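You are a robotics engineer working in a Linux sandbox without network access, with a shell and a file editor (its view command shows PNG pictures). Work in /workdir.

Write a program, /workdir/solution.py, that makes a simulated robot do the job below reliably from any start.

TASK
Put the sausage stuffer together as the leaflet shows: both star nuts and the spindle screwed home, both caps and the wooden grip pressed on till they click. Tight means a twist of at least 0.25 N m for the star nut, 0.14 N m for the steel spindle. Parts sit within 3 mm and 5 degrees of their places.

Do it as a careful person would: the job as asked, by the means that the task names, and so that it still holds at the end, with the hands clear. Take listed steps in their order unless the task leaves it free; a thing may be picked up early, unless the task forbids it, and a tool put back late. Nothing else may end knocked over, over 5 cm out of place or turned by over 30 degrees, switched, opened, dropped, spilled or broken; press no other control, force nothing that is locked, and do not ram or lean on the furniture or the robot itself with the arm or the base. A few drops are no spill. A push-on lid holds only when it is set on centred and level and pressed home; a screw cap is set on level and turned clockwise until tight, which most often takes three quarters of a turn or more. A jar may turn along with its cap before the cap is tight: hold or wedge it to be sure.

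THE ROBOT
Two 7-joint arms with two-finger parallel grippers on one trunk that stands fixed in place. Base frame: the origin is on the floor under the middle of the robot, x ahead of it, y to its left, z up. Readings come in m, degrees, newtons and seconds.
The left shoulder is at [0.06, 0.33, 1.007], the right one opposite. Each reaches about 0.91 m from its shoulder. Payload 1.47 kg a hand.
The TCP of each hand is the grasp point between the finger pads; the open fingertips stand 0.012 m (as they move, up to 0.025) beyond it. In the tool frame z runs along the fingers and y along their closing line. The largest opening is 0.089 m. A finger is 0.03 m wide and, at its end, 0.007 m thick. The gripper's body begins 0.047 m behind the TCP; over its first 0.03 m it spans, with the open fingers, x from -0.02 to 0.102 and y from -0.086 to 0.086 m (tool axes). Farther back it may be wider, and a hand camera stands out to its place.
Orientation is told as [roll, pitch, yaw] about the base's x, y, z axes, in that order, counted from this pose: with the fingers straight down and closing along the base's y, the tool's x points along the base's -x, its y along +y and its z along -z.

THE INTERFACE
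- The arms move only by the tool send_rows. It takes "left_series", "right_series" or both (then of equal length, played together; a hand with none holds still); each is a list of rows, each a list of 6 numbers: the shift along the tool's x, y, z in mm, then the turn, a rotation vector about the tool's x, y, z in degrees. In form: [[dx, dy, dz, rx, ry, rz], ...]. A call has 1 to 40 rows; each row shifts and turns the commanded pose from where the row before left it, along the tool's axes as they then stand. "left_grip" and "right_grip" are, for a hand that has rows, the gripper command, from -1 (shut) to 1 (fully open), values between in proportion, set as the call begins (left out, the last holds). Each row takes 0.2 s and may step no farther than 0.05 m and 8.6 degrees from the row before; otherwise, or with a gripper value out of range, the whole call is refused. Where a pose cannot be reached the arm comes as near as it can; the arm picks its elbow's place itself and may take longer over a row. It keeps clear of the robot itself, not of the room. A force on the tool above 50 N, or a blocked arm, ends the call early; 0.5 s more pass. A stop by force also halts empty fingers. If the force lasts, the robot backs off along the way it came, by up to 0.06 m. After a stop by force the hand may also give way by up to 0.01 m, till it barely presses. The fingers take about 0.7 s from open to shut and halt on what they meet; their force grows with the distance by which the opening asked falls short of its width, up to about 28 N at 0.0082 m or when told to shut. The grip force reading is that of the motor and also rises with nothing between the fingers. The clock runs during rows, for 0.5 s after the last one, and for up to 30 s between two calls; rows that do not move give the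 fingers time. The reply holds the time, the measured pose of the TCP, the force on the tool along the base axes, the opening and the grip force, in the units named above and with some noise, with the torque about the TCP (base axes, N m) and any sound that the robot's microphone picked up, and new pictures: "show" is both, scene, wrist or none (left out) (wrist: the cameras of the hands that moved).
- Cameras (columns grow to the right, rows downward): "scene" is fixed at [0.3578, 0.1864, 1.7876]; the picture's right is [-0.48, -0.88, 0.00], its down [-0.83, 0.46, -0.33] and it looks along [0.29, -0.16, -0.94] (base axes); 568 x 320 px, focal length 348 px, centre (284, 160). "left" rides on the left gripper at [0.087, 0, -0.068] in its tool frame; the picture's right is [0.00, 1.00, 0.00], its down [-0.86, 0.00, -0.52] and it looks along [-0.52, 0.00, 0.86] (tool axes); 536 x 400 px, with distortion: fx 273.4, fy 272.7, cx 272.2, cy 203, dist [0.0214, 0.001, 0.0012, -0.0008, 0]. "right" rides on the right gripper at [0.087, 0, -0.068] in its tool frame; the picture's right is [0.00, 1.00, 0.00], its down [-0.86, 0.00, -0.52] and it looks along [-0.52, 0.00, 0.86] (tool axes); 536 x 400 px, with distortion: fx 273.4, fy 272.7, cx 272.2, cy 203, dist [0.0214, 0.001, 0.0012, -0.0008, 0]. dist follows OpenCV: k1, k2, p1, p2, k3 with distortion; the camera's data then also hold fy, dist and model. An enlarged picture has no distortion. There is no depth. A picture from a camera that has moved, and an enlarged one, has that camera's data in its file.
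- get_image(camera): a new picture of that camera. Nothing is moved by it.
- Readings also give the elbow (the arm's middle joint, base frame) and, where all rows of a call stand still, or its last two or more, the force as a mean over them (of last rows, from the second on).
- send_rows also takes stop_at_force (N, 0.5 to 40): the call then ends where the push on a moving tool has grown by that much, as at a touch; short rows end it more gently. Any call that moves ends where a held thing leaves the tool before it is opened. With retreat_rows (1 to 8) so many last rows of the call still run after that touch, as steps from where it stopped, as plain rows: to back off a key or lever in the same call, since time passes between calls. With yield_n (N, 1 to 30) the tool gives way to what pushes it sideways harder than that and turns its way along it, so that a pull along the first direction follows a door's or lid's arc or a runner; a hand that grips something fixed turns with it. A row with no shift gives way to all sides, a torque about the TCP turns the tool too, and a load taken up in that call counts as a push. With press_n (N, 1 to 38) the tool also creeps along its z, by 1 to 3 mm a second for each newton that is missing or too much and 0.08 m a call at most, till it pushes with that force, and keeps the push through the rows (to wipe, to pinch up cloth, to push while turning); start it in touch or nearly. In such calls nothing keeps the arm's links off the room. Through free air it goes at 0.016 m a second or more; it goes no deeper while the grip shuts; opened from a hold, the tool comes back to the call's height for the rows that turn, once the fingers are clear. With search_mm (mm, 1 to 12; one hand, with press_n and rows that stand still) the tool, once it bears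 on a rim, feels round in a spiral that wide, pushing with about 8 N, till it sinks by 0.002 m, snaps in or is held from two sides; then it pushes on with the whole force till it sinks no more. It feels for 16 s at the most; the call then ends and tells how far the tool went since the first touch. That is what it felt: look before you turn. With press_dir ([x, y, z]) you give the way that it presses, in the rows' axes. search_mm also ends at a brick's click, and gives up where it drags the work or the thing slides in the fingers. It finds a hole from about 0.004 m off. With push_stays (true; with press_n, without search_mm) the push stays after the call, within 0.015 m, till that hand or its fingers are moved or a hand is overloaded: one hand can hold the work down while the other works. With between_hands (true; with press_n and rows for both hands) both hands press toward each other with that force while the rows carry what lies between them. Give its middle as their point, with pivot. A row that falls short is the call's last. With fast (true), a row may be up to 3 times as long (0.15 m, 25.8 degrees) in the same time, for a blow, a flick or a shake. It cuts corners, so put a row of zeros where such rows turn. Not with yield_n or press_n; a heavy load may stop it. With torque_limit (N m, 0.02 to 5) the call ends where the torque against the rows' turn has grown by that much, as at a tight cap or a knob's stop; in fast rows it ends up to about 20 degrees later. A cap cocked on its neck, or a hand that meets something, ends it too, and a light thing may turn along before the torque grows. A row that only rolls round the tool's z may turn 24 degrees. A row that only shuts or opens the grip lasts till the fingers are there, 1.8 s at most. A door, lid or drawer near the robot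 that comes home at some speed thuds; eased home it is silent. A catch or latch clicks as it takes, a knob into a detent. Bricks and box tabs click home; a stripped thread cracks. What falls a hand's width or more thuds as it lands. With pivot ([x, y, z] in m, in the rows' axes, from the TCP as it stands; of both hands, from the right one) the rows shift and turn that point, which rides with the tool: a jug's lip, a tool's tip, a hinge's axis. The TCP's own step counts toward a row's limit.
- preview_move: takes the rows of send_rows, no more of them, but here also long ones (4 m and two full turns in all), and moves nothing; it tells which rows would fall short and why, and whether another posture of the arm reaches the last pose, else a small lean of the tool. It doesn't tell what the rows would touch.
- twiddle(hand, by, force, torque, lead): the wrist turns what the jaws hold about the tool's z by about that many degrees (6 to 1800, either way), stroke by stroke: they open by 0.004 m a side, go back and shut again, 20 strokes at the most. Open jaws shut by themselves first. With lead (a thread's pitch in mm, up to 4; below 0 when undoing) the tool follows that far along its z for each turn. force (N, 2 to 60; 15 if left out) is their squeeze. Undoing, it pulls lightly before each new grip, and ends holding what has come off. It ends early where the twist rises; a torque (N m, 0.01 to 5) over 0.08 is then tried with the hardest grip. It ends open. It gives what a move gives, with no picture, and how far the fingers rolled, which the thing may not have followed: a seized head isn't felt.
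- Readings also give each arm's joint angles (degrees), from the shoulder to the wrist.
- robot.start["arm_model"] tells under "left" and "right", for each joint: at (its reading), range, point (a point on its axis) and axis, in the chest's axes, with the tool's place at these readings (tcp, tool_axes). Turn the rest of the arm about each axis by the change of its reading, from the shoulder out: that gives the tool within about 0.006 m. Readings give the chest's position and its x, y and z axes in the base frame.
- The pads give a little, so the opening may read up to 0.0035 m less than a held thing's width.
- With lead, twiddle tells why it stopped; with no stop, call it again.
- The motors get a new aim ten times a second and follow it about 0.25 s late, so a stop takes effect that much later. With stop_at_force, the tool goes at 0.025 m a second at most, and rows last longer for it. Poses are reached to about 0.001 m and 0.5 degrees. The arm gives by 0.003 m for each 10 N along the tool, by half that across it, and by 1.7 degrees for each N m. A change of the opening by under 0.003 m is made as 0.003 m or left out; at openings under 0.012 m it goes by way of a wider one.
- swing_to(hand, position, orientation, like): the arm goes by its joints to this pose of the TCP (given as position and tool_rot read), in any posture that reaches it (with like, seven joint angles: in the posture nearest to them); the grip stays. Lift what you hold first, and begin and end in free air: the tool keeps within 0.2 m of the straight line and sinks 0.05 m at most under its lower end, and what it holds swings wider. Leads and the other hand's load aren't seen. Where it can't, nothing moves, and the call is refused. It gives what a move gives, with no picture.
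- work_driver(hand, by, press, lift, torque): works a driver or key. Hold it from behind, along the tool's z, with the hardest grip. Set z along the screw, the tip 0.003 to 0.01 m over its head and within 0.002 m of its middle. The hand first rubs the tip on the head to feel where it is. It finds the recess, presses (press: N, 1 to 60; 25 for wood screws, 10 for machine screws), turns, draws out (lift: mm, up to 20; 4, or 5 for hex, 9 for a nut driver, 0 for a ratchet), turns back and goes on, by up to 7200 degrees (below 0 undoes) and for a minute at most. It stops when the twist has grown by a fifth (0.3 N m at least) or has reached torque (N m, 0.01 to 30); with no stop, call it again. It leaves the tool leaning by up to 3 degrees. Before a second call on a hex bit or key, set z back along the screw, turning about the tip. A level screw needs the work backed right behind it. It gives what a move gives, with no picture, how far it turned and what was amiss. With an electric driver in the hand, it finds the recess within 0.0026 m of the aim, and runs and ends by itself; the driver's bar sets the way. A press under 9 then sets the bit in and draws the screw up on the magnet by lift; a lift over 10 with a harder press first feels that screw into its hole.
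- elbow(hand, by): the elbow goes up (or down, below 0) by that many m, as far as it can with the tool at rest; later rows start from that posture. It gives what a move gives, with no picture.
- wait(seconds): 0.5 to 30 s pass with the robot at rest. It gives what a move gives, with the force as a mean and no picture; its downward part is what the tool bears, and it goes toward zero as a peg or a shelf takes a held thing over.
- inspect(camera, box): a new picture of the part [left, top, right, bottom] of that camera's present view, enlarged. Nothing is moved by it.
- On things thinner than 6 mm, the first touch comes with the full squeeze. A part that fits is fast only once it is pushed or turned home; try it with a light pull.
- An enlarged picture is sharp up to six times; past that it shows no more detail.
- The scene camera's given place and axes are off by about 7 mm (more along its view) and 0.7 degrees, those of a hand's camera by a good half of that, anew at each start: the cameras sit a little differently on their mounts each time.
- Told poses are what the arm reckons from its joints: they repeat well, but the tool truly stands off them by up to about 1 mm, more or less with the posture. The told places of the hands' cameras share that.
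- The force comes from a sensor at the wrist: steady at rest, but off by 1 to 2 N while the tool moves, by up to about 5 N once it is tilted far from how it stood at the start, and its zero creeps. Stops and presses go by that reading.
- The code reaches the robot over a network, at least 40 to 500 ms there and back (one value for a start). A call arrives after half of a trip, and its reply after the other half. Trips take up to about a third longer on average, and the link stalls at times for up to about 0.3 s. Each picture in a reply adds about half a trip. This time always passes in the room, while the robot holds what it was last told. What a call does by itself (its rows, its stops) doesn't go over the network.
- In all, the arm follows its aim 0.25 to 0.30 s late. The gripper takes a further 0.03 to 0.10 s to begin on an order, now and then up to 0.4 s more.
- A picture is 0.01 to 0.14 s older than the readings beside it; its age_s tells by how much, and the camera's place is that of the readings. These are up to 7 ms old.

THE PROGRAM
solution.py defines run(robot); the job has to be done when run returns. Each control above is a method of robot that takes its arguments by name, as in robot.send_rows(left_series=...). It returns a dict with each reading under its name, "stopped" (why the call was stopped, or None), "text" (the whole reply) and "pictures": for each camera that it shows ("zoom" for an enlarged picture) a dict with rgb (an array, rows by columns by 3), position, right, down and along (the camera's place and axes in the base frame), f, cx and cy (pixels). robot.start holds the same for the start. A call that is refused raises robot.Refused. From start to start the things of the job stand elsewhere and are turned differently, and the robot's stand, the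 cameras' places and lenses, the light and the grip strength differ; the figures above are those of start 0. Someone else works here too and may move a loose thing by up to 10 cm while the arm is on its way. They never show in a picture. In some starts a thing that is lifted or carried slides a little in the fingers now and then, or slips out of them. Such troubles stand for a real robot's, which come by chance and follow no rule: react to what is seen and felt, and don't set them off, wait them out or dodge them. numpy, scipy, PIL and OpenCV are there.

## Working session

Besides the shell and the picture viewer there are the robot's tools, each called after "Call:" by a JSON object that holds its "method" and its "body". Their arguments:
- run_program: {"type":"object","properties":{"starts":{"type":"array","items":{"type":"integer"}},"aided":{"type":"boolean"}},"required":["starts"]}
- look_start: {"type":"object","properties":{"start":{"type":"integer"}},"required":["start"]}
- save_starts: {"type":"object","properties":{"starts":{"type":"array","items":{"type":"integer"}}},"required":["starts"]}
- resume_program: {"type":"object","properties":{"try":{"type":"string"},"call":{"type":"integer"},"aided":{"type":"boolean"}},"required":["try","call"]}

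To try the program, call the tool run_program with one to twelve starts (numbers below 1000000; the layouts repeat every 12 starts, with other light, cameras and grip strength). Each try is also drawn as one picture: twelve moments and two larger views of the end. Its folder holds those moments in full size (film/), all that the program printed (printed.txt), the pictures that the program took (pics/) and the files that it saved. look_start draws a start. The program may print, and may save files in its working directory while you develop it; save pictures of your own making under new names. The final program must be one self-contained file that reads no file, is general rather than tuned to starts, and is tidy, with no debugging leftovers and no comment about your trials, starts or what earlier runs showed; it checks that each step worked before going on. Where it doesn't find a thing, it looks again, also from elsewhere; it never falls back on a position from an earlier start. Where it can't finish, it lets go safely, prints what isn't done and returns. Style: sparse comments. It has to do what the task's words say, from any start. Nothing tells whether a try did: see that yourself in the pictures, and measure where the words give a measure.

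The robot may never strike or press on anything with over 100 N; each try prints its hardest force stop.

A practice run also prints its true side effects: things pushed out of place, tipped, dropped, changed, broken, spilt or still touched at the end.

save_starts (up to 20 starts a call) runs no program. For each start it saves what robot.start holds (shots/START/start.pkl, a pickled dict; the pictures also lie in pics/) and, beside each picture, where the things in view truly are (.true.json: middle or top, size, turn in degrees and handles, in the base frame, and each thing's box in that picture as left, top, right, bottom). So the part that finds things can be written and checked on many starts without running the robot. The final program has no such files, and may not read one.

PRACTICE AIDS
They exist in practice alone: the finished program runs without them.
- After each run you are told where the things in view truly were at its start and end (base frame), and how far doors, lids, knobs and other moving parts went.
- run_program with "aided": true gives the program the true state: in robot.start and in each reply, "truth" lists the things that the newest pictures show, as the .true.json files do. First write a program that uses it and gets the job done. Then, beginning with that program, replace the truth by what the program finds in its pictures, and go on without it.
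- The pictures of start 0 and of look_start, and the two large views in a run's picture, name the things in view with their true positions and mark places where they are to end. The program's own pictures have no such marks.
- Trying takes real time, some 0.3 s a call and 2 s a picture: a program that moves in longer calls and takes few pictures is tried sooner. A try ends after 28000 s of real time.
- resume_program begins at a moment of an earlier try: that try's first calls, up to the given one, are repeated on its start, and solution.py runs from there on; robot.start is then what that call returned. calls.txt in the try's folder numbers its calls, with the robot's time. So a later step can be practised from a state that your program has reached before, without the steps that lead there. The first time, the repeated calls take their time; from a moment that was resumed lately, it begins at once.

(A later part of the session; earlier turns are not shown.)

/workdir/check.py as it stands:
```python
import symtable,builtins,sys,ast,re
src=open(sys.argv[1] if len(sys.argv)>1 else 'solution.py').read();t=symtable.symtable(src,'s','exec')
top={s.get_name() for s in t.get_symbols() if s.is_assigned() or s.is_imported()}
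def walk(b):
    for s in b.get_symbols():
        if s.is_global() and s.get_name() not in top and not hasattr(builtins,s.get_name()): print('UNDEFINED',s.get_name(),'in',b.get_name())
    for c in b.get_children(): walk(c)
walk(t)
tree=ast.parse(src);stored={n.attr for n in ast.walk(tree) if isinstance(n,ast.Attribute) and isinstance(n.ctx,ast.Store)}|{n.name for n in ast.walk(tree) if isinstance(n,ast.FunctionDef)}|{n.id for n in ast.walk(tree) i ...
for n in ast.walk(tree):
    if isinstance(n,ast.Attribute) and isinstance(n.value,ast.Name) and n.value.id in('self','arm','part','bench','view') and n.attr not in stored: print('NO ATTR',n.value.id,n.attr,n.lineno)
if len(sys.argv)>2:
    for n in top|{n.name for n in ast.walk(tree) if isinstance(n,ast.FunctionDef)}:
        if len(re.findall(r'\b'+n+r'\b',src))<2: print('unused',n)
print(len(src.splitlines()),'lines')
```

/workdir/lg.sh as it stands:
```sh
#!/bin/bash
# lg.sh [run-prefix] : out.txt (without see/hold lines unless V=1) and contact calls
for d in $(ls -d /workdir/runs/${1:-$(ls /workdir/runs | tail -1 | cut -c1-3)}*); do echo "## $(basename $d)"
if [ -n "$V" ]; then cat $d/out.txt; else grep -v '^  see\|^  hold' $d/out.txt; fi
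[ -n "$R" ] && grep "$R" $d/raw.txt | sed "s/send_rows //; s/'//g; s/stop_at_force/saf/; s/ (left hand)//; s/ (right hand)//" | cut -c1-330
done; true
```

```bash
cd /workdir; for s in 228 234 230; do V=1 ./lg.sh 040_start$s | awk '/insert wooden/,0' | cut -c1-170; done; V=1 ./lg.sh 040_start231 | awk '/fit red cap/,0' | cut -c1-200 | grep -v "^mount"
```

```text
== ck 1176 insert wooden grip [3767s]
 lower calls 1176 1 off [-0.7  0.6  1.5]
 press 1177 10 14.899999999999999
 over wooden grip r101 views 2 sup 0.66 dz 1.8 err [ 0.1 -0.9 -1.1] tilt 0.1/0 yaw -65.5/-65
== ck 1195 fit red cap [3814s]
  see red cap r102 0.63 0.57 [0.1 0.3 2.7] err [ 0.2  0.2 -0. ] tilt 0.0/0 yaw -20.8/-38
  see red cap r103 0.81 0.81 [-0.1 -0.   0. ] err [ 0.3 -0.  -0. ] tilt 0.1/0 yaw -20.4/-38
 press 1210 18 28.6
 push_home 1201 28 
 over red cap r104 views 2 sup 0.61 dz -0.3 err [ 0.3  0.  -2.7] tilt 0.1/0 yaw -21.6/-38
 let_go 1235 1 
LEFT []
end call 1238 [3925s, cpu 200s, 404 MB]
== ck 933 insert wooden grip [2740s]
 lower calls 933 1 off [-1.1 -0.3  1.1]
 press 934 8 14.8
 over wooden grip r107 views 2 sup 0.61 dz 2.1 err [ 0.3  0.1 -1.1] tilt 0.1/0 yaw -22.0/85
== ck 950 fit red cap [2778s]
  see red cap r108 0.64 0.55 [-0.4 -0.6  1.4] err [-0.4 -0.3 -1.2] tilt 0.3/0 yaw -64.5/27
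  see red cap r109 0.72 0.72 [ 0.  -0.2 -0. ] err [ 0.1  0.3 -1.2] tilt 0.1/0 yaw -64.4/27
 press 966 13 29.9
 push_home 957 23 
 over red cap r110 views 2 sup 0.58 dz -0.0 err [ 0.1  0.3 -2.7] tilt 0.1/0 yaw -64.3/27
 let_go 986 1 
LEFT []
end call 988 [2882s, cpu 206s, 408 MB]
== ck 1101 insert wooden grip [3304s]
 lower calls 1101 1 off [0.1 0.5 1.1]
 press 1102 11 13.299999999999999
  see wooden grip r106 0.59 0.59 [ 0.1  0.1 -0. ] err [0.5 0.3 0.8] tilt 0.1/0 yaw 29.7/4
 press 1124 11 11.8
 push_home 1115 21 
 over wooden grip r107 views 2 sup 0.62 dz -1.6 err [ 0.3  0.3 -1.2] tilt 0.0/0 yaw 30.1/5
== ck 1142 fit red cap [3424s]
  see red cap r108 0.61 0.55 [ 0.7 -0.6  1.5] err [ 1.  -0.3 -1.1] tilt 0.4/0 yaw 43.1/161
  see red cap r109 0.72 0.72 [ 0.1 -0.1  0. ] err [ 0.8 -0.1 -1.1] tilt 0.0/0 yaw 43.4/161
 press 1157 7 10.799999999999999
 push_home 1148 17 
 over red cap r110 views 2 sup 0.50 dz -0.5 err [ 0.7  0.2 -0.7] tilt 0.0/0 yaw 46.3/163
 let_go 1171 1 
LEFT []
end call 1173 [3502s, cpu 233s, 438 MB]
== ck 851 fit red cap [2368s]
  see red cap r97 0.65 0.65 [-0.7  1.2 -2.1] err [-1.2  0.4 -1.6] tilt 86.3/86 yaw -159.9/127
 pick red cap left cost 4.8 tilt 6 call 857
  see red cap r98 0.61 0.58 [-0. -0.  0.] err [-1.4 -0.1 -1.6] tilt 86.3/86 yaw -159.9/127
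  hold r99 0.46 w21.6 [-0.2 -0.  -0.4] [-0.   0.1 -0. ] err [-0.1  0.6 -1.2] tilt 86.2/86 yaw -159.6/127
TROUBLE the left arm was stopped: stopped in row 20 (left hand): the arm was blocked (forearm on something outside); the commanded pose is now the measured one glide:881 < travel:1505 < approach:1580 
== ck 872 trouble [2415s]
  hold r100 0.48 w21.6 [-0.  -0.  -0.1] [ 0.1  0.2 -0.1] err [-0.7 -0.1 -1.3] tilt 85.9/86 yaw -91.3/170
 set_down 873 6 
 let_go 872 7 
survey r101 missing [] off [('red cap', 'err [-0.7  1.8  3.6] tilt 86.0/86 yaw -90.0/169')]
== ck 915 fit red cap [2512s]
  see red cap r102 0.66 0.66 [-0.4 -2.  -5.1] err [-1.1 -0.2 -1.5] tilt 86.0/86 yaw -124.1/169
 pick red cap left cost 4.8 tilt 6 call 922
  see red cap r103 0.57 0.51 [-0. -0. -0.] err [-1.3 -0.1 -1.5] tilt 86.0/86 yaw -124.0/169
  hold r104 0.49 w21.6 [-0.   0.  -0.3] [-0.   0.  -0.2] err [-0.9  0.2 -1.6] tilt 86.0/86 yaw -120.7/171
  hold r105 0.56 w21.6 [ 0.1  0.  -0.1] [-0.1  0.1 -0. ] err [ 0.2 -0.5  0. ] tilt 0.0/0 yaw -86.9/120
  hold r106 0.55 w21.6 [-0.2 -0.   0.1] [-0.  -0.1 -0.3] err [-0.1 -1.  -0.2] tilt 0.2/0 yaw -86.7/120
  see spindle r107 0.34 0.27 [ 0.3 -0.8  0. ] err [-0.7 -1.6 -0.3] tilt 0.1/0 yaw -85.7/117
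== ck 947 insert red cap [2601s]
 lower calls 947 1 off [0.1 0.  2.5]
 over red cap r108 views 2 sup 0.60 dz 2.9 err [ 0.3 -1.5 -3. ] tilt 0.1/0 yaw -84.2/121
== ck 956 fit wooden grip [2618s]
  see wooden grip r109 0.68 0.68 [-0.8  0.3 -1.1] err [-1.2 -0.6 -1.1] tilt 0.3/0 yaw 56.8/-1
 pick wooden grip left cost 0.5 tilt 0 call 963
  see wooden grip r110 0.69 0.69 [ 0.1 -0.   0. ] err [-1.3 -1.1 -1.1] tilt 0.3/0 yaw 57.1/-1
  hold r111 0.74 w20.0 [-0.4  0.1  0. ] [-0.6 -0.   0. ] err [-0.5 -0.4 -1.3] tilt 0.7/0 yaw 57.0/-1
  hold r112 0.76 w20.0 [-0.2 -0.   0.1] [-0.   0.1 -0. ] err [ 0.1 -0.4 -1.8] tilt 0.4/0 yaw -130.0/172
  hold r113 0.75 w20.0 [ 0. -0.  0.] [ 0.   0.  -0.1] err [ 0.1 -0.5 -1. ] tilt 0.4/0 yaw -129.9/172
  see handwheel r114 0.51 0.41 [ 0.1 -0.  -0. ] err [ 0.  -1.1 -1.5] tilt 0.2/0 yaw -83.3/-63
== ck 988 insert wooden grip [2699s]
 lower calls 988 1 off [ 0.4 -0.5 -0. ]
 press 989 11 18.3
  see wooden grip r115 0.26 0.05 [0. 0. 0.] err [ 29.7 109.9 215.6] tilt 0.2/85 yaw -128.3/162
TROUBLE the wooden grip is not where it was measure:1615 < approach:1584 < hover:1669 < push_home:1846 < fit:1920
== ck 1006 trouble [2746s]
 let_go 1006 1 
survey r116 missing [] off []
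== ck 1043 fit red cap [2815s]
  see red cap r117 0.69 0.58 [ 0.5  1.  17. ] err [-0.4 -0.  -4. ] tilt 179.6/0 yaw -169.8/126
 pick red cap left cost 102.7 tilt 0 call 1049
  see red cap r118 0.67 0.67 [ 0.1  0.3 -0. ] err [-0.5 -0.8 -4. ] tilt 179.6/0 yaw -164.8/126
  hold r119 0.62 w21.6 [-1. -0.  1.] [-0.2  0.   0. ] err [-0.7  0.4 -4.9] tilt 179.3/0 yaw -164.8/125
  hold r120 0.65 w21.6 [-0.1  0.   0. ] [-0.1  0.  -0. ] err [-0.9  0.2 -4.6] tilt 179.9/0 yaw -149.9/140
 set_down 1063 6 
  see red cap r121 0.57 0.48 [  0.4   0.3 -18. ] err [-1.2  0.2 -0. ] tilt 0.0/0 yaw 46.5/140
 pick red cap left cost 0.6 tilt 0 call 1075
  see red cap r122 0.49 0.45 [ 0.3  0.1 -0. ] err [-0.7 -0.8 -0. ] tilt 0.0/0 yaw 55.8/140
  hold r123 0.56 w22.0 [-0.9 -0.   1.5] [-0.1  0.   0. ] err [-1.  0. -2.] tilt 0.1/0 yaw 55.8/140
  hold r124 0.54 w22.0 [-0.1  0.   0.1] [-0.1 -0.   0. ] err [-0.5  0.3 -2.3] tilt 0.3/0 yaw 49.7/133
  hold r125 0.51 w22.0 [ 0.2 -0.1 -0.2] [0.1 0.1 0. ] err [-0.6  0.5 -1.5] tilt 0.4/0 yaw 49.7/133
  see spindle r126 0.36 0.36 [ 0.1  0.  -0. ] err [-0.6 -0.9 -0.3] tilt 0.1/0 yaw -82.8/119
== ck 1100 insert red cap [3016s]
 lower calls 1100 1 off [-0.1  0.5  1. ]
 press 1101 5 10.600000000000001
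 over red cap r127 views 2 sup 0.56 dz 0.2 err [-0.6 -0.8 -1. ] tilt 0.1/0 yaw 53.0/136
== ck 1114 fit wooden grip [3046s]
  see wooden grip r128 0.61 0.61 [-0.8  1.4 -0.1] err [-1.  -0.4 -0.3] tilt 86.0/85 yaw 87.1/162
 pick wooden grip left cost 11.3 tilt 4 call 1120
  see wooden grip r129 0.54 0.54 [ 0.4  0.1 -0. ] err [-1.7 -1.2 -0.3] tilt 86.0/85 yaw 87.3/162
  hold r130 0.63 w20.8 [-0.8  0.1 -0.3] [-0.  -1.3  0.5] err [-1.1 -0.6 -0.5] tilt 84.7/84 yaw 88.1/162
  hold r131 0.75 w20.8 [-0.1  0.   0.1] [-0.  -0.1 -0. ] err [-0.5 -0.1 -0.9] tilt 85.6/85 yaw -29.4/50
 set_down 1134 7 
  see wooden grip r132 0.58 0.58 [ 0.1 -0.  -3.1] err [-0.1 -0.2 -0.3] tilt 86.0/85 yaw -0.5/47
 pick wooden grip left cost 5.0 tilt 4 call 1147
  see wooden grip r133 0.46 0.45 [ 0.3  0.3 -0. ] err [ 0.1 -0.8 -0.3] tilt 86.0/85 yaw -0.1/47
  hold r134 0.65 w20.4 [-0.5 -0.   0.6] [0.  1.  0.6] err [-0.7 -0.5 -0.8] tilt 84.9/85 yaw -7.8/45
  hold r135 0.74 w20.4 [-0.1 -0.   0.1] [ 0.  -0.1  0.1] err [-0.2  1.3 -0.4] tilt 0.2/0 yaw 129.5/147
  hold r136 0.69 w20.4 [-0.1  0.   0.1] [-0.1 -0.2  0.1] err [-0.8  1.7 -1. ] tilt 0.3/0 yaw 129.4/146
  see handwheel r137 0.33 0.33 [-0.2  2.   0. ] err [-0.9  1.  -1.5] tilt 0.2/0 yaw -80.9/-65
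== ck 1172 insert wooden grip [3218s]
 lower calls 1172 1 off [ 0.3 -0.3  0.8]
 press 1173 11 20.0
  see wooden grip r138 0.19 0.11 [0. 0. 0.] err [-14.6  27.2 199.6] tilt 0.2/87 yaw 129.1/-159
TROUBLE the wooden grip is not where it was measure:1615 < approach:1584 < hover:1669 < push_home:1846 < fit:1920
== ck 1193 trouble [3278s]
 let_go 1193 1 
 swing left 1195 1 True
survey r139 missing [] off []
== ck 1232 fit red cap [3349s]
  see red cap r140 0.55 0.55 [-0.5 -1.  16.8] err [ 0.2 -0.3 -4.2] tilt 179.7/0 yaw -170.8/137
 pick red cap left cost 102.7 tilt 0 call 1238
  see red cap r141 0.70 0.66 [-0.1  0.2 -0. ] err [-0.1 -0.  -4.2] tilt 179.7/0 yaw -171.5/137
  hold r142 0.49 w21.6 [0.3 0.  1.2] [-0.3  0.5  0. ] err [-0.4 -0.3 -3.7] tilt 179.8/0 yaw -171.8/137
  hold r143 0.57 w21.6 [-0.3  0.   0.3] [-0.1  0.   0.1] err [-0.3  0.6 -5. ] tilt 179.9/0 yaw 30.0/-21
 set_down 1252 6 
  see red cap r144 0.61 0.53 [ 0.7  0.6 -5.4] err [-0.9  0.5 -5.4] tilt 179.8/0 yaw 57.4/-21
 pick red cap left cost 105.2 tilt 0 call 1264
  see red cap r145 0.67 0.64 [-0.2  0.2  0. ] err [-1.1  0.9 -5.4] tilt 179.8/0 yaw 56.1/-21
  hold r146 0.62 w21.6 [ 0.6  0.  -0.1] [-0.1  0.   0. ] err [-1.7  0.7 -5.3] tilt 179.8/0 yaw 56.3/-21
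  hold r147 0.60 w21.6 [-0.1 -0.   0.1] [-0.   0.  -0.1] err [-1.1  0.2 -5.2] tilt 179.8/0 yaw 59.9/-17
 set_down 1278 6 
  see red cap r148 0.66 0.53 [ 0.9 -0.2 -4.7] err [-0.8  0.8 -4.7] tilt 179.9/0 yaw 58.2/-17
 pick red cap left cost 103.7 tilt 0 call 1290
  see red cap r149 0.68 0.67 [ 0.   0.1 -0. ] err [-1.   0.7 -4.7] tilt 179.9/0 yaw 56.6/-17
  hold r150 0.62 w21.6 [ 0.1  0.1 -0.1] [-0.1  0.   0. ] err [-1.3  0.5 -4.2] tilt 179.9/0 yaw 56.3/-17
  hold r151 0.60 w21.6 [-0. -0.  0.] [-0.2  0.1 -0.1] err [-1.  -0.  -4.7] tilt 179.7/0 yaw 60.2/-13
 set_down 1304 6 
  see red cap r152 0.65 0.54 [ 0.5  0.3 -5.2] err [-1.1  0.2 -5.2] tilt 179.8/0 yaw -67.3/-13
TROUBLE no hand reaches the red cap hover:1665 < straddle:1673 < pick:1687 < fit:1914
== ck 1316 trouble [3639s]
 let_go 1316 1 
 swing left 1348 1 True
survey r153 missing [] off [('red cap', 'err [-1.1  0.2 -5.2] tilt 179.8/0 yaw -67.3/-13')]
== ck 1355 fit red cap [3713s]
 swing left 1360 1 True
  see red cap r154 0.31 0.28 [-0.   0.5  5. ] err [-1.1  0.7 -0.2] tilt 180.0/0 yaw -82.8/-13
 pick red cap left cost 102.4 tilt 0 call 1364
  see red cap r155 0.38 0.31 [ 0.5 -0.1 -0. ] err [ 0.3 -2.4 -0.2] tilt 180.0/0 yaw -92.0/-13
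  hold r156 0.40 w21.6 [ 8.1  0.2 -5.7] [  0.3 -39.8   0.1] err [ 6.2 -7.5  6.1] tilt 139.9/0 yaw -99.6/-14
TROUBLE the red cap slid in the fingers pick:1694 < carry:1723 < plan:1756 < fit:1913
== ck 1378 trouble [3788s]
  hold r157 0.42 w21.6 [ 0.1  0.1 -0.1] [-0.1 -0.   0.1] err [ 1.2 -2.4 11.1] tilt 179.5/40 yaw -92.0/-6
 set_down 1379 6 
 let_go 1378 7 
 swing left 1410 1 True
survey r158 missing [] off []
== ck 1423 fit red cap [3874s]
 swing left 1428 1 True
  see red cap r159 0.41 0.41 [-0.2  1.1  0. ] err [-0.4  0.5 -0. ] tilt 0.0/0 yaw 55.5/-32
 pick red cap left cost 0.7 tilt 0 call 1432
  see red cap r160 0.55 0.51 [ 0.   0.3 -0. ] err [-0.4  0.9 -0. ] tilt 0.0/0 yaw 54.4/-32
  hold r161 0.45 w21.6 [-1.4 -0.   1.3] [-0.3  0.9  0. ] err [-0.3 -0.1 -1.1] tilt 1.1/0 yaw 54.3/-32
  hold r162 0.48 w21.6 [-0.3  0.  -1.9] [ 0.1  0.7 -0.1] err [-0.2 -0.7 -1.6] tilt 0.6/1 yaw 82.1/-3
  hold r163 0.46 w21.6 [ 0.3 -0.1 -0.2] [ 0.1 -1.2 -0. ] err [-0.4 -1.  -1.6] tilt 1.3/2 yaw 82.7/-3
  see spindle r164 0.37 0.35 [-0.1  0.1 -0. ] err [-0.5 -0.8 -0.3] tilt 0.1/0 yaw -77.1/118
== ck 1457 insert red cap [3962s]
 lower calls 1457 1 off [-0.1  0.1  1.2]
 press 1458 5 11.2
 over red cap r165 views 2 sup 0.55 dz 0.1 err [-0.5 -0.7 -1. ] tilt 0.1/0 yaw 88.5/2
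== ck 1471 fit wooden grip [3991s]
  see wooden grip r166 0.64 0.64 [-0.3  0.7  0. ] err [-0.5 -0.9 -1. ] tilt 86.5/87 yaw 0.1/-159
TROUBLE no hand reaches the wooden grip hover:1665 < straddle:1673 < pick:1687 < fit:1914
== ck 1477 trouble [4007s]
SystemError('troubles') assemble:1944 < run:2100
== ck 1477 crash [4007s]
end call 1477 [4007s, cpu 430s, 469 MB]
```

```bash
cd /workdir && wc -l src/*.py && cat build.py
```

```text
   119 src/a_math.py
   166 src/b_solids.py
   220 src/c_parts.py
   182 src/d_vision.py
   292 src/e_arm.py
   261 src/f_bench.py
   206 src/g_plan.py
   515 src/h_job.py
  1961 total
"""build.py [final] [until=NAME] [resume=RUN:CALL] [trial=FILE]"""
import sys,glob,os
o=dict((a.split('=')+[1])[:2] for a in sys.argv[1:])
s=''.join(open(f).read().strip('\n')+'\n\n\n' for f in sorted(glob.glob('/workdir/src/*.py'))).rstrip()+'\n'
if 'final' not in o:
    r=o.get('resume') and glob.glob('/workdir/runs/%s*/**/ck%s.pkl'%tuple(o['resume'].split(':')),recursive=True)[0]
    s+=f"\nUNTIL={o.get('until')!r};RESUME={r!r};JOB=None;MOST={o.get('most',4)}\n"+open('/workdir/exp/dev.py').read()+(open(o['trial']).read() if 'trial' in o else '')
open('/workdir/solution.py','w').write(s);os.system(r'python3 /workdir/check.py /workdir/solution.py | grep -v "UNDEFINED trial\|UNDEFINED prepare"')
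```

```bash
cd /workdir && cat src/h_job.py
```

```text
# ---------------------------------------------------------------- the job

HIGH = 1.10
FIRM = 28
ATTEMPTS = 6
# Offsets at which to feel for a seat: along the host's x and y, and round the seat at the part's rim, in mm.
WRIGGLE = None
POKES = [(0, 0, 0), (0, 0, 0), WRIGGLE, (0, 1, 0), (0, -1, 0), (1.2, 0, 1.5), (-1.2, 0, -1.5), (0.6, 2, 0), (-0.6, -2, 0),
         WRIGGLE]
WIDE_POKES = [(*reach * level(140 * k)[:2], (0, 2, -2)[k % 3]) for k, reach in enumerate(np.linspace(1.5, 3.2, 12))]


def find_bench(views):
    """The frame of the two blue boards, x away from the robot, or None if the views show too little of them."""
    places = raised(lattice(np.arange(-20, 220), np.arange(-220, 220)) * 0.005, BOARD_TOP)
    blue = np.any([(view.likeness("blue", places) > 0.3) & view.shows(places) for view in views], 0)
    blue = np.uint8(blue & (norm(places[:, :2]) > 0.4)).reshape(-1, 440)
    for operation, radius in ((cv2.MORPH_OPEN, 1), (cv2.MORPH_CLOSE, 5), (cv2.MORPH_OPEN, 5)):
        blue = cv2.morphologyEx(blue, operation, disc(radius))
    if blue.sum() < 500:
        return None
    corners = raised(cv2.boxPoints(cv2.minAreaRect(np.float32(places[blue.ravel() > 0, :2]))), 0)
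    side, middle = max(corners[1:3] - corners[:2], key=norm), corners.mean(0)
    return frame(Z, side * np.sign(np.cross(middle, side)[2]), middle) if 0.7 < norm(side) < 1.1 else None


class Job:
    def __init__(self, robot):
        self.robot, self.parts = robot, make_parts()
        self.arms = [Arm(robot, "right"), Arm(robot, "left")]
        self.bench = Bench(np.eye(4), self.parts)
        self.active = self.handled = None
        self.surveys, self.troubles = 0, (Trouble, ValueError, robot.Refused)

    # ------------------------------------------------------------ moving about

    def use(self, arm):
        """Parks the other arm, or with None both."""
        if self.active not in (None, arm):
            self.travel(self.active, self.active.rest)
        self.active = arm

    def travel(self, arm, goal):
        """Goes to a pose over all that is in the way; if the posture has to change, by way of a swing high up."""
        planner, goal = Planner(self.bench, arm.held), arm.drawn_in(goal)
        for swung in (False, True):
            if swung:
                height = HIGH + (arm.held.shape.radius if arm.held else 0)
                arm.climb(height - arm.aim[2, 3])
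                if arm.tool[2, 3] < height - 0.08:
                    break
                upward = arm.upward(goal, height - goal[2, 3])
                postures = arm.follow(arm.solve(goal)[1][0], upward) or arm.solve(upward[-1])[1]
                arm.swing(upward[-1], postures[-1])
            path = planner.route(arm, goal, not swung)
            if path:
                arm.glide(*path)
                if alike(arm.tool, path[-1], 6, 3):
                    return
        raise Trouble(f"the {arm.side} arm found no way")

    def rise(self, arm):
        """Lifts the hand, with what it holds, clear of all that is under it."""
        arm.climb(max(Planner(self.bench, arm.held).headroom(arm, arm.aim), 0), length=0.01)

    # ------------------------------------------------------------ looking

    def begin(self):
        """Parks the arms, finds the boards and keeps the arms that reach them."""
        for arm in self.arms:
            arm.climb(HIGH - arm.aim[2, 3])
        for arm in sorted(self.arms, key=lambda arm: -arm.tool[1, 3] * arm.shoulder[1]):
            self.travel(arm, arm.rest)
        picture = self.robot.get_image(camera="scene")["pictures"]["scene"]
        views = [View(picture, camera_of(picture))]
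        for arm, bearing in product(self.arms, (-25, 10, 45)):
            if find_bench(views) is None:
                self.use(arm)
                spot = arm.shoulder * [1, 1, 0] + 0.58 * level(bearing * np.sign(arm.shoulder[1])) + TABLE * Z
                self.travel(arm, self.vantage(arm, spot, 0))
                views.append(arm.view_of(*arm.panorama()))
        origin = find_bench(views)
        if origin is None:
            raise Trouble("the boards were not found")
        self.bench = Bench(origin, self.parts)
        distances = [norm((arm.shoulder - origin[:3, 3])[:2]) for arm in self.arms]
        self.arms = [arm for arm, distance in zip(self.arms, distances) if distance <= max(0.8, min(distances))]

    def vantage(self, arm, spot, roll, height=0.43):
        """A tool pose from which the hand's camera looks down on the spot."""
        ways = lattice(np.arange(0, 360, 20), [1, 10, 20, 30, 40], [0, 180])
        looks = level(ways[:, 0]) * np.tan(np.radians(ways[:, 1:2])) - Z
        poses = [frame(look, level(heading(self.bench.origin[:3, 0]) + roll + flip), spot - height * look) @ inv(MOUNT)
                 for look, flip in zip(looks, ways[:, 2])]
        return poses[np.argmin(arm.solve(np.array(poses))[0] + (ways[:, 1] / 20) ** 2)]

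    def panoramas(self):
        """Views of the whole bench, from other vantages each time."""
        self.surveys += 1
        sign, views = (-1) ** self.surveys, []
        width = 0.4 + 0.05 * ((self.surveys - 1) // 2 % 3)
        stations = zip([0.02, -0.04, 0.09, -0.04, 0.09, 0.0][::sign], np.linspace(-width, width, 6), [20, -20, 0, 20, 0, -20])
        for arm, share in zip(self.arms, np.array_split(list(stations), len(self.arms))):
            self.use(arm)
            shots = []
            for x, y, roll in share:
                self.travel(arm, self.vantage(arm, apply(self.bench.origin, np.array([x, y, TABLE])), roll * sign))
                arm.jaws(OPEN)
                shots.append(arm.panorama())
            arm.calibrate([picture for picture, _ in shots])
            views += [arm.view_of(*shot) for shot in shots]
            arm.gains = np.median([view.gains for view in views[-len(shots):]], 0)
        return views

    def survey(self):
        if not self.bench.boards:
            self.begin()
        for _ in range(2):
            self.bench.update(self.panoramas())
            if all(part.place is not None for part in self.parts) and all(arm.calibrated for arm in self.arms):
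                break

    def approach(self, arm, part, goal, afresh=False):
        """Brings the hand, or what it holds, to hover at a pose in a part's frame, and measures the part from two sides."""
        views, cloud = [], part.shape.cloud
        aside = norm((cloud - goal[:3, 3]) @ part.pose[:2, :3].T)
        for points in (cloud, cloud if afresh else cloud[aside < aside.min() + 0.06]):
            T = part.pose @ goal @ inv(arm.hold)
            if not views:
                focus = part.top_under((part.pose @ goal)[:3, 3])
                T = Planner(self.bench, arm.held).beside(arm, lifted(T, 0.04), 0.09 if afresh else 0.045, focus)
            self.travel(arm, arm.backed(T, apply(part.pose, points)))
            if arm.held:
                self.measure_hold(arm)
            views.append(arm.look(apply(part.pose, points)))
            self.measure(part, views, afresh)
        if not afresh and norm((arm.aim @ arm.hold - part.pose @ goal)[:2, 3]) > 0.015:
            self.travel(arm, part.pose @ goal @ inv(arm.hold))

    def examine(self, part):
        """Takes a close look at a loose part."""
        spot = apply(part.pose, part.shape.middle)
        arm = min(self.arms, key=lambda arm: norm(spot - arm.shoulder) - 0.05 * (arm is self.active))
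        self.use(arm)
        self.approach(arm, part, inv(part.pose) @ self.vantage(arm, spot, 0, 0.19 + part.shape.radius / 2), afresh=True)

    def measure(self, part, views, afresh=False):
        """Corrects the pose of a part, and of what it is fitted to; afresh, it also tries the other ways it could lie."""
        bench, root, held = self.bench, part.root, self.active.held
        others = bench.others(part, held)
        clear = [view for view in views if view.covers([(part.shape, part.pose)], bench.others(held))]
        if len(views) == 1 and (afresh or not clear):
            return
        whole, motion = bench.registered(root, views, bench.others(root, held))
        if afresh:
            support, T = max(bench.rated(part, motion @ part.pose, views, others, 0.7 * FOUND),
                             bench.seek(part, views, 0.7 * FOUND), key=first)
        else:
            firmness = leeway([0.7, 0.7, 0.05], [0.05, 0.05, 3]) if part.parent else leeway([3, 3, 0.05], [0.05, 0.05, 5])
            support, T = bench.fitted(part, motion @ part.pose, views, firmness, others)
        each = [bench.fitted(part, T, [view], leeway([0.5] * 3, [0.05] * 3), others, reaches=(1.2, 0.7))[0]
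                for view in clear if support]
        if support <= (0 if afresh else SEEN) or (each and each[-1] < each[0] / 2):
            if len(views) == 1 and support > SEEN / 2:
                return
            if not (held and part.parent and whole > 2 * SEEN):
                raise Trouble(f"the {part.name} is not where it was", part)
            T = motion @ part.pose
        root.place = motion @ root.place
        part.place = inv(part.parent.pose) @ T if part.parent else T

    def measure_hold(self, arm):
        """Corrects where the part sits between the fingers. The larger a change, the clearer it has to show."""
        part, T, span = arm.held, arm.tool @ arm.hold, np.arange(-30, 30.1, 1.5) * MM
        view, screens = arm.look(apply(T, part.shape.cloud), 0.02), self.bench.others(part)
        view.screens.pop()
        group = partial(self.bench.group, part)
        expected = len(view.edges(group(T), screens, 1000)[0]) + 1

        def merit(support, S):
            return (support - SEEN) * min(len(view.edges(group(S), screens, 1000)[0]) / (0.8 * expected), 1)

        offsets = lattice(span, [0], span) @ arm.tool[:3, :3].T
        offsets = offsets[(offsets[:, 2] < 0.013) & (norm(offsets[:, :2]) < 0.013)]
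        turned = [arm.tool @ turn(Y, swing) @ arm.hold for swing in range(-36, 37, 4)]
        turned += [T @ turn(Z, roll) for roll in range(-20, 21, 5) if roll and part.folds]
        scans = [(score, motion @ S) for S in turned for score, motion in [scan(group(S), offsets, [view], screens)]]
        slid = max(scans, key=lambda trial: merit(*trial))[1]
        fits = [refine(group(start), [view], leeway(*slack, arm.tool), screens, reaches, sway=0.0005)
                for start, reaches, *slack in ((T, REACHES[-2:], [0.1, 0.3, 0.1], [0.3, 0.3, 0.3]),
                                               (T, REACHES, [0.6, 0.3, 0.6], [0.7, 3, 1.5]),
                                               (slid, REACHES, [4, 0.3, 4], [1.5, 3, 1.5]))]
        if max(map(first, fits)) < 1.3 * SEEN:
            raise Trouble(f"the {part.name} is not in the fingers as it was")
        best = np.argmax([merit(*fit) - 0.04 * rank for rank, fit in enumerate(fits)])
        arm.hold = inv(arm.tool) @ fits[best][1]

    def check(self, arm, part):
        """Makes sure by sight that a fitted part is down on its seat, and notes how it is turned there."""
        home, views = part.host.pose @ part.seat, []
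        points = apply(home, part.shape.cloud)
        for aside in (0, 0.04, -0.08):
            self.travel(arm, arm.backed(lifted(arm.aim, abs(aside) / 2) @ shift(Y * aside), points))
            views.append(arm.look(points))
            if aside:
                support, T = self.bench.seated(part, views)
                if support > 1.3 * SEEN and T[2, 3] - home[2, 3] < 3.5 * MM:
                    return part.lodge(T, 0)
        raise Trouble(f"the {part.name} is not down on its seat")

    # ------------------------------------------------------------ handling

    def hover(self, part, move):
        """Brings the hand just above a tool pose on a part."""
        arm, grasps = move.arm, move.grasps
        if arm is None:
            raise Trouble(f"no hand reaches the {part.name}")
        self.use(arm)
        arm.jaws(grasps.opening * MM)
        clear = Planner(self.bench).clearing(apply(part.pose @ move.grasp, hand_points(grasps.width, grasps.opening)))
        self.approach(arm, part, inv(part.pose) @ lifted(part.pose @ move.grasp, clear))
        arm.glide(lifted(part.pose @ move.grasp, clear))

    def straddle(self, part, move):
        self.hover(part, move)
        self.handled = part
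        move.arm.glide(part.pose @ move.grasp, length=3 * MM, stop_at_force=8)
        move.arm.room = move.grasps.opening * MM

    def grip(self, part, move):
        move.arm.jaws(0)
        if not -4.5 < move.arm.width / MM - move.grasps.width < 2:
            move.arm.settle()
        if not -4.5 < move.arm.width / MM - move.grasps.width < 2:
            raise Trouble(f"the {part.name} was not gripped", part)

    def pick(self, part, move):
        arm = move.arm
        self.straddle(part, move)
        self.grip(part, move)
        arm.settle()
        arm.take(part, inv(move.hold))
        arm.glide(lifted(arm.aim, 0.025), length=5 * MM, stop_at_force=14)
        self.measure_hold(arm)
        if not alike(inv(arm.hold), move.hold, 8, 15):
            raise Trouble(f"the {part.name} slid in the fingers")

    def release(self, arm):
        arm.take(None)
        arm.jaws(arm.room)
        arm.room = None
        self.rise(arm)

    def set_down(self, arm, T):
        self.travel(arm, lifted(T, 0.03) @ inv(arm.hold))
        with suppress(Trouble):
            self.measure_hold(arm)
        if arm.held:
            arm.move(*(lifted(T, height * MM) @ inv(arm.hold) for height in (25, -8)), length=1.5 * MM, stop_at_force=3)
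            arm.held.place = T
        self.release(arm)

    def let_go(self):
        """After a mishap: sets down what is in the hand and lifts the hand clear."""
        arm = self.active
        if arm and arm.held:
            self.rise(arm)
            self.set_down(arm, Planner(self.bench, arm.held).parking(arm))
        elif arm and arm.room:
            self.release(arm)
        elif arm:
            self.rise(arm)

    def carry(self, part, relay):
        self.pick(part, relay.move)
        self.set_down(relay.move.arm, relay.stop)
        self.examine(part)

    def make_steady(self, part):
        """Moves a part that is to be pressed on to a level place, unless it stands on its whole foot."""
        self.examine(part)
        if not self.bench.steady(part):
            self.carry(part, Planner(self.bench, part).relay(self.arms, part, lambda source: 0.0))

    def plan(self, part):
        """Chooses a free seat for a part and the move there. The part may first be set down elsewhere or turned over."""
        taken = [other.place[:3, 3] for other in self.parts if other.name == part.name and other.parent]
        seats = np.array([seat for seat in part.seats if all(norm(seat[:3, 3] - spot) > 0.02 for spot in taken)])
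        extra, planner = part.bias * (np.arange(len(seats)) > 0), Planner(self.bench, part)

        def direct(source):
            return planner.choose(self.arms, part, source, part.host.pose @ seats, part.entry, extra, part.first_turn)

        def averted(source):
            return source[:3, 2] @ unit((source[:3, 3] - np.mean([arm.shoulder for arm in self.arms], 0)) * [1, 1, 0])

        def onward(source):
            return min(direct(source).cost, 20 + angle(source[:3, 2], Z) / 6 + 3 * max(averted(source), 0))

        for relays_left in (3, 2, 1, 0):
            if part.shape is TUBE and averted(part.pose) > 0.2:
                part.place = part.pose @ turn(X, 180, TUBE.middle)
            move = direct(part.pose)
            relay = planner.relay(self.arms, part, onward) if relays_left and move.cost > EASY else Relay()
            if relay.cost + 2 >= move.cost:
                part.seat = seats[move.index or 0]
                return move
            self.carry(part, relay)

    # ------------------------------------------------------------ fitting

    def offer(self, move, part):
        """Brings the held part just above the mouth of its seat, as the hand's camera sees both."""
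        arm, host = move.arm, part.host
        self.approach(arm, host, lifted(part.seat, part.entry + 0.015))
        goal, hand = host.pose @ part.seat @ inv(arm.hold), hand_points(move.grasps.width, move.grasps.opening)
        if not alike(inv(arm.hold), move.hold, 4, 7) and np.isinf(Planner(self.bench, part).cost(arm, goal, hand)):
            raise Trouble(f"the {part.name} has slid too far in the fingers")
        arm.move(*(lifted(goal, part.entry + above * MM) for above in (12, 5)), length=5 * MM, stop_at_force=8)

    def wriggle(self, arm, T):
        """Works the held part about the line to a pose under a light push, so that it slips off any ledge."""
        start, radius = at_height(T @ inv(arm.hold), arm.tool[2, 3]), arm.held.shape.radius
        sways = [np.r_[level(45 * k) * level(20 * k)[1], T[:3, 2] * level(30 * k)[1] / radius] * MM for k in range(19)]
        arm.run([nudged(start, sway, T[:3, 3]) for sway in sways], press_n=4.5, press_dir=(-start[2, :3]).tolist())

    def lower(self, arm, T, short):
        """Sinks the held part till it is at most `short` above a pose, poking about where it last made headway."""
        part, seat, lowest, pokes = arm.held, T, arm.held.entry, POKES + WIDE_POKES
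        while pokes:
            poke, *pokes = pokes
            x, y, spin = poke or (0, 0, 0)
            tried = nudged(T, np.r_[part.host.pose[:3, :3] @ mm(x, y, 0), T[:3, 2] * spin * MM / part.shape.radius], T[:3, 3])
            if x or y:
                arm.glide(at_height(tried @ inv(arm.hold), arm.tool[2, 3] + 3 * MM))
            if poke is WRIGGLE:
                self.measure_hold(arm)
                self.wriggle(arm, T)
            else:
                arm.move(lifted(tried, short - 6 * MM) @ inv(arm.hold), length=2 * MM, stop_at_force=4, yield_n=2)
            miss = (arm.tool @ arm.hold - tried)[:3, 3]
            if norm((arm.tool @ arm.hold - seat)[:2, 3]) > 6 * MM:
                raise Trouble(f"the {part.name} went down beside its seat")
            if miss[2] < short:
                return
            if miss[2] < lowest - 2.5 * MM:
                lowest, T = miss[2], shift(miss * [1, 1, 0]) @ tried
                pokes = POKES + WIDE_POKES if lowest > part.entry / 4 else POKES
                arm.glide(at_height(T @ inv(arm.hold), arm.tool[2, 3]))
        if lowest > part.entry / 4:
            raise Trouble(f"the {part.name} did not go in")

    def press(self, arm, tare):
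        """Pushes down, harder and harder and giving way to the sides, till a click is heard. Gives the last push."""
        start, deepest = arm.aim, arm.tool[2, 3] - 8 * MM
        for _ in range(25):
            push = arm.force - tare
            if arm.clicked or push[2] > FIRM or arm.tool[2, 3] < deepest:
                break
            arm.run([shift(mm(*0.4 * push[:2], -2)) @ arm.aim])
        arm.glide(at_height(start, arm.tool[2, 3]), length=5 * MM)
        return push[2]

    def holds_fast(self, arm):
        """Tries the gripped part with a light pull."""
        start, was = arm.aim, arm.tool[2, 3]
        arm.glide(at_height(start, was + 3.5 * MM))
        fast = arm.tool[2, 3] - was < 1.5 * MM
        arm.glide(at_height(start, was))
        return fast

    def start_thread(self, arm, part, T):
        """Gives the held part its first turn, so that it stays on its thread. Gives its pose then."""
        for _ in range(3):
            start, spins = lifted(arm.aim, -1.5 * MM), np.linspace(0, arm.free_turn(T[:3, 3], part.first_turn), 11)
            arm.run([turn(Z, -spin, T[:3, 3]) @ start for spin in spins], torque_limit=0.3)
            if self.holds_fast(arm):
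                return T @ turn(Z, -spins[-1])
            arm.glide(*(turn(Z, -spin, T[:3, 3]) @ lifted(start, 6 * MM) for spin in spins[::-1]))
            self.lower(arm, T, part.thread.length + MM)
        raise Trouble(f"the thread of the {part.name} did not take")

    def insert(self, arm, part):
        T, tare = part.host.pose @ part.seat, arm.force
        arm.clicked = False
        self.lower(arm, T, part.proud + 2.5 * MM)
        if part.first_turn:
            T = self.start_thread(arm, part, T)
        if part.clicks:
            self.press(arm, tare)
        part.fast = part.clicks and arm.clicked
        part.lodge(T, 0 if part.fast else part.proud)
        self.release(arm)

    def push_home(self, part):
        """Presses on the top of a part with the shut fingertips. One that bears the full push is home already."""
        move = Planner(self.bench, part).touch(self.arms, part)
        self.hover(part, move)
        arm, tare = move.arm, move.arm.force
        arm.clicked = False
        arm.move(lifted(part.pose @ move.grasp, -2 * MM), length=2 * MM, stop_at_force=4)
        part.fast = self.press(arm, tare) > FIRM or arm.clicked
        self.rise(arm)
        if not part.fast:
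            raise Trouble(f"the {part.name} did not click")

    def tighten(self, arm, path, axis, torque):
        """Turns on step by step till the twist, read at rest, reaches the torque twice."""
        reached = 0
        for T in path:
            arm.glide(T)
            reached += arm.twist(axis) > torque
            if reached == 2:
                break
        return reached == 2

    def screw(self, part):
        """Turns a part that sits on its thread clockwise, stroke by stroke, till it is down and tight."""
        _, pitch, torque = part.thread
        short = part.place[2, 3] - part.seats[0][2, 3]
        planner = Planner(self.bench, part)
        moves = {stroke: planner.choose(self.arms, part, part.pose, lifted(part.pose, -short)[None], short, stroke=stroke)
                 for stroke in (30, 60, 120, 180, 240)}
        longest, move = min(moves.items(), key=lambda item: item[1].cost + 240 / item[0])
        self.straddle(part, move)
        arm, axis = move.arm, part.pose[:3, 3]
        start, stops, allowed = lifted(arm.aim, -short), 0, (1.3 * short + 2 * MM) / pitch * 360 + 6 * longest
        while allowed > 0:
            stroke = arm.free_turn(axis, longest)
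            allowed -= stroke
            tare, free = arm.twist(axis), arm.force
            self.grip(part, move)
            push = arm.force - free
            spins = np.linspace(0, stroke, stroke // (4 if stops or short < 1.5 * MM else 8) + 2)
            drops = np.minimum(pitch * spins / 360, short) + MM
            path = [turn(Z, -spin, axis) @ lifted(start, short - drop) for spin, drop in zip(spins, drops)]
            if stops % 2:
                part.fast = self.tighten(arm, path[1:12], axis, tare + torque * max(1.6 - 0.1 * stops, 1.1))
                stops += 1
            elif arm.run(path, torque_limit=torque + 0.03):
                stops += 1
            else:
                drift = (push + arm.force - free) * mm(0.1, 0.1, 0)
                axis, start, stops = axis + drift, shift(drift) @ start, 0
            spin = (heading(start[:3, 1]) - heading(arm.tool[:3, 1]) + 20) % 360 - 20
            short = 0.0 if part.fast else max(short - pitch * spin / 360, 0)
            part.place = at_height(part.place, part.seats[0][2, 3] + short) @ turn(Z, -spin)
            if part.fast:
                return self.release(arm)
            arm.jaws(arm.room)
            back = np.linspace(spin, 0, int(abs(spin) / 16) + 2)
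            arm.glide(*(turn(Z, -spin, axis) @ lifted(start, short) for spin in back), degrees=20, fast=True)
        raise Trouble(f"the {part.name} did not come tight")

    def fit(self, part):
        for needed in (part, part.host.root):
            if needed.place is None:
                raise Trouble(f"the {needed.name} was not found")
        if not part.parent:
            if part.host.grasps and not part.host.parent:
                self.make_steady(part.host)
            self.examine(part)
            part.lodge_if_seated()
        if not part.parent:
            move = self.plan(part)
            self.pick(part, move)
            self.offer(move, part)
            self.insert(move.arm, part)
        if part.thread and not part.fast:
            self.screw(part)
        if part.clicks and not part.fast:
            self.push_home(part)
        self.check(self.active, part)

    def undone(self, part, missed):
        """What has to be fitted again after work on this part: a cap heard to pop off, or a part gone from its seat."""
        previous, popped = self.parts[self.parts.index(part) - 1], any(arm.popped for arm in self.arms)
        for arm in self.arms:
            arm.popped = False
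        if popped and previous.clicks:
            previous.fast, missed = False, previous
        elif not (missed and missed.parent and not missed.fast and part.mishaps > 1):
            return []
        missed.dislodge()
        return [missed]

    def assemble(self):
        """Fits the parts in order, looking over the bench anew after each mishap. Gives those that are left."""
        left, went_well = self.parts[1:], False
        while left and left[0].mishaps < ATTEMPTS:
            part, missed = left[0], None
            try:
                if not went_well:
                    self.let_go()
                    self.survey()
                self.fit(part)
                left, went_well = left[1:], True
            except self.troubles as trouble:
                print(f"Looking again: {trouble}")
                part.mishaps, went_well, missed = part.mishaps + 1, False, getattr(trouble, "part", None)
                self.bench.doubt(missed)
                part.dislodge()
                if self.handled:
                    self.handled.upset = True
                    self.bench.snags.append(self.active.tool)
            left = self.undone(part, missed) + left
        for step in (self.let_go, lambda: self.use(None)):
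            with suppress(*self.troubles):
                step()
        return left


def run(robot):
    left = Job(robot).assemble()
    print("Not fitted: " + ", ".join(part.name for part in left) if left else "The stuffer is put together.")
```

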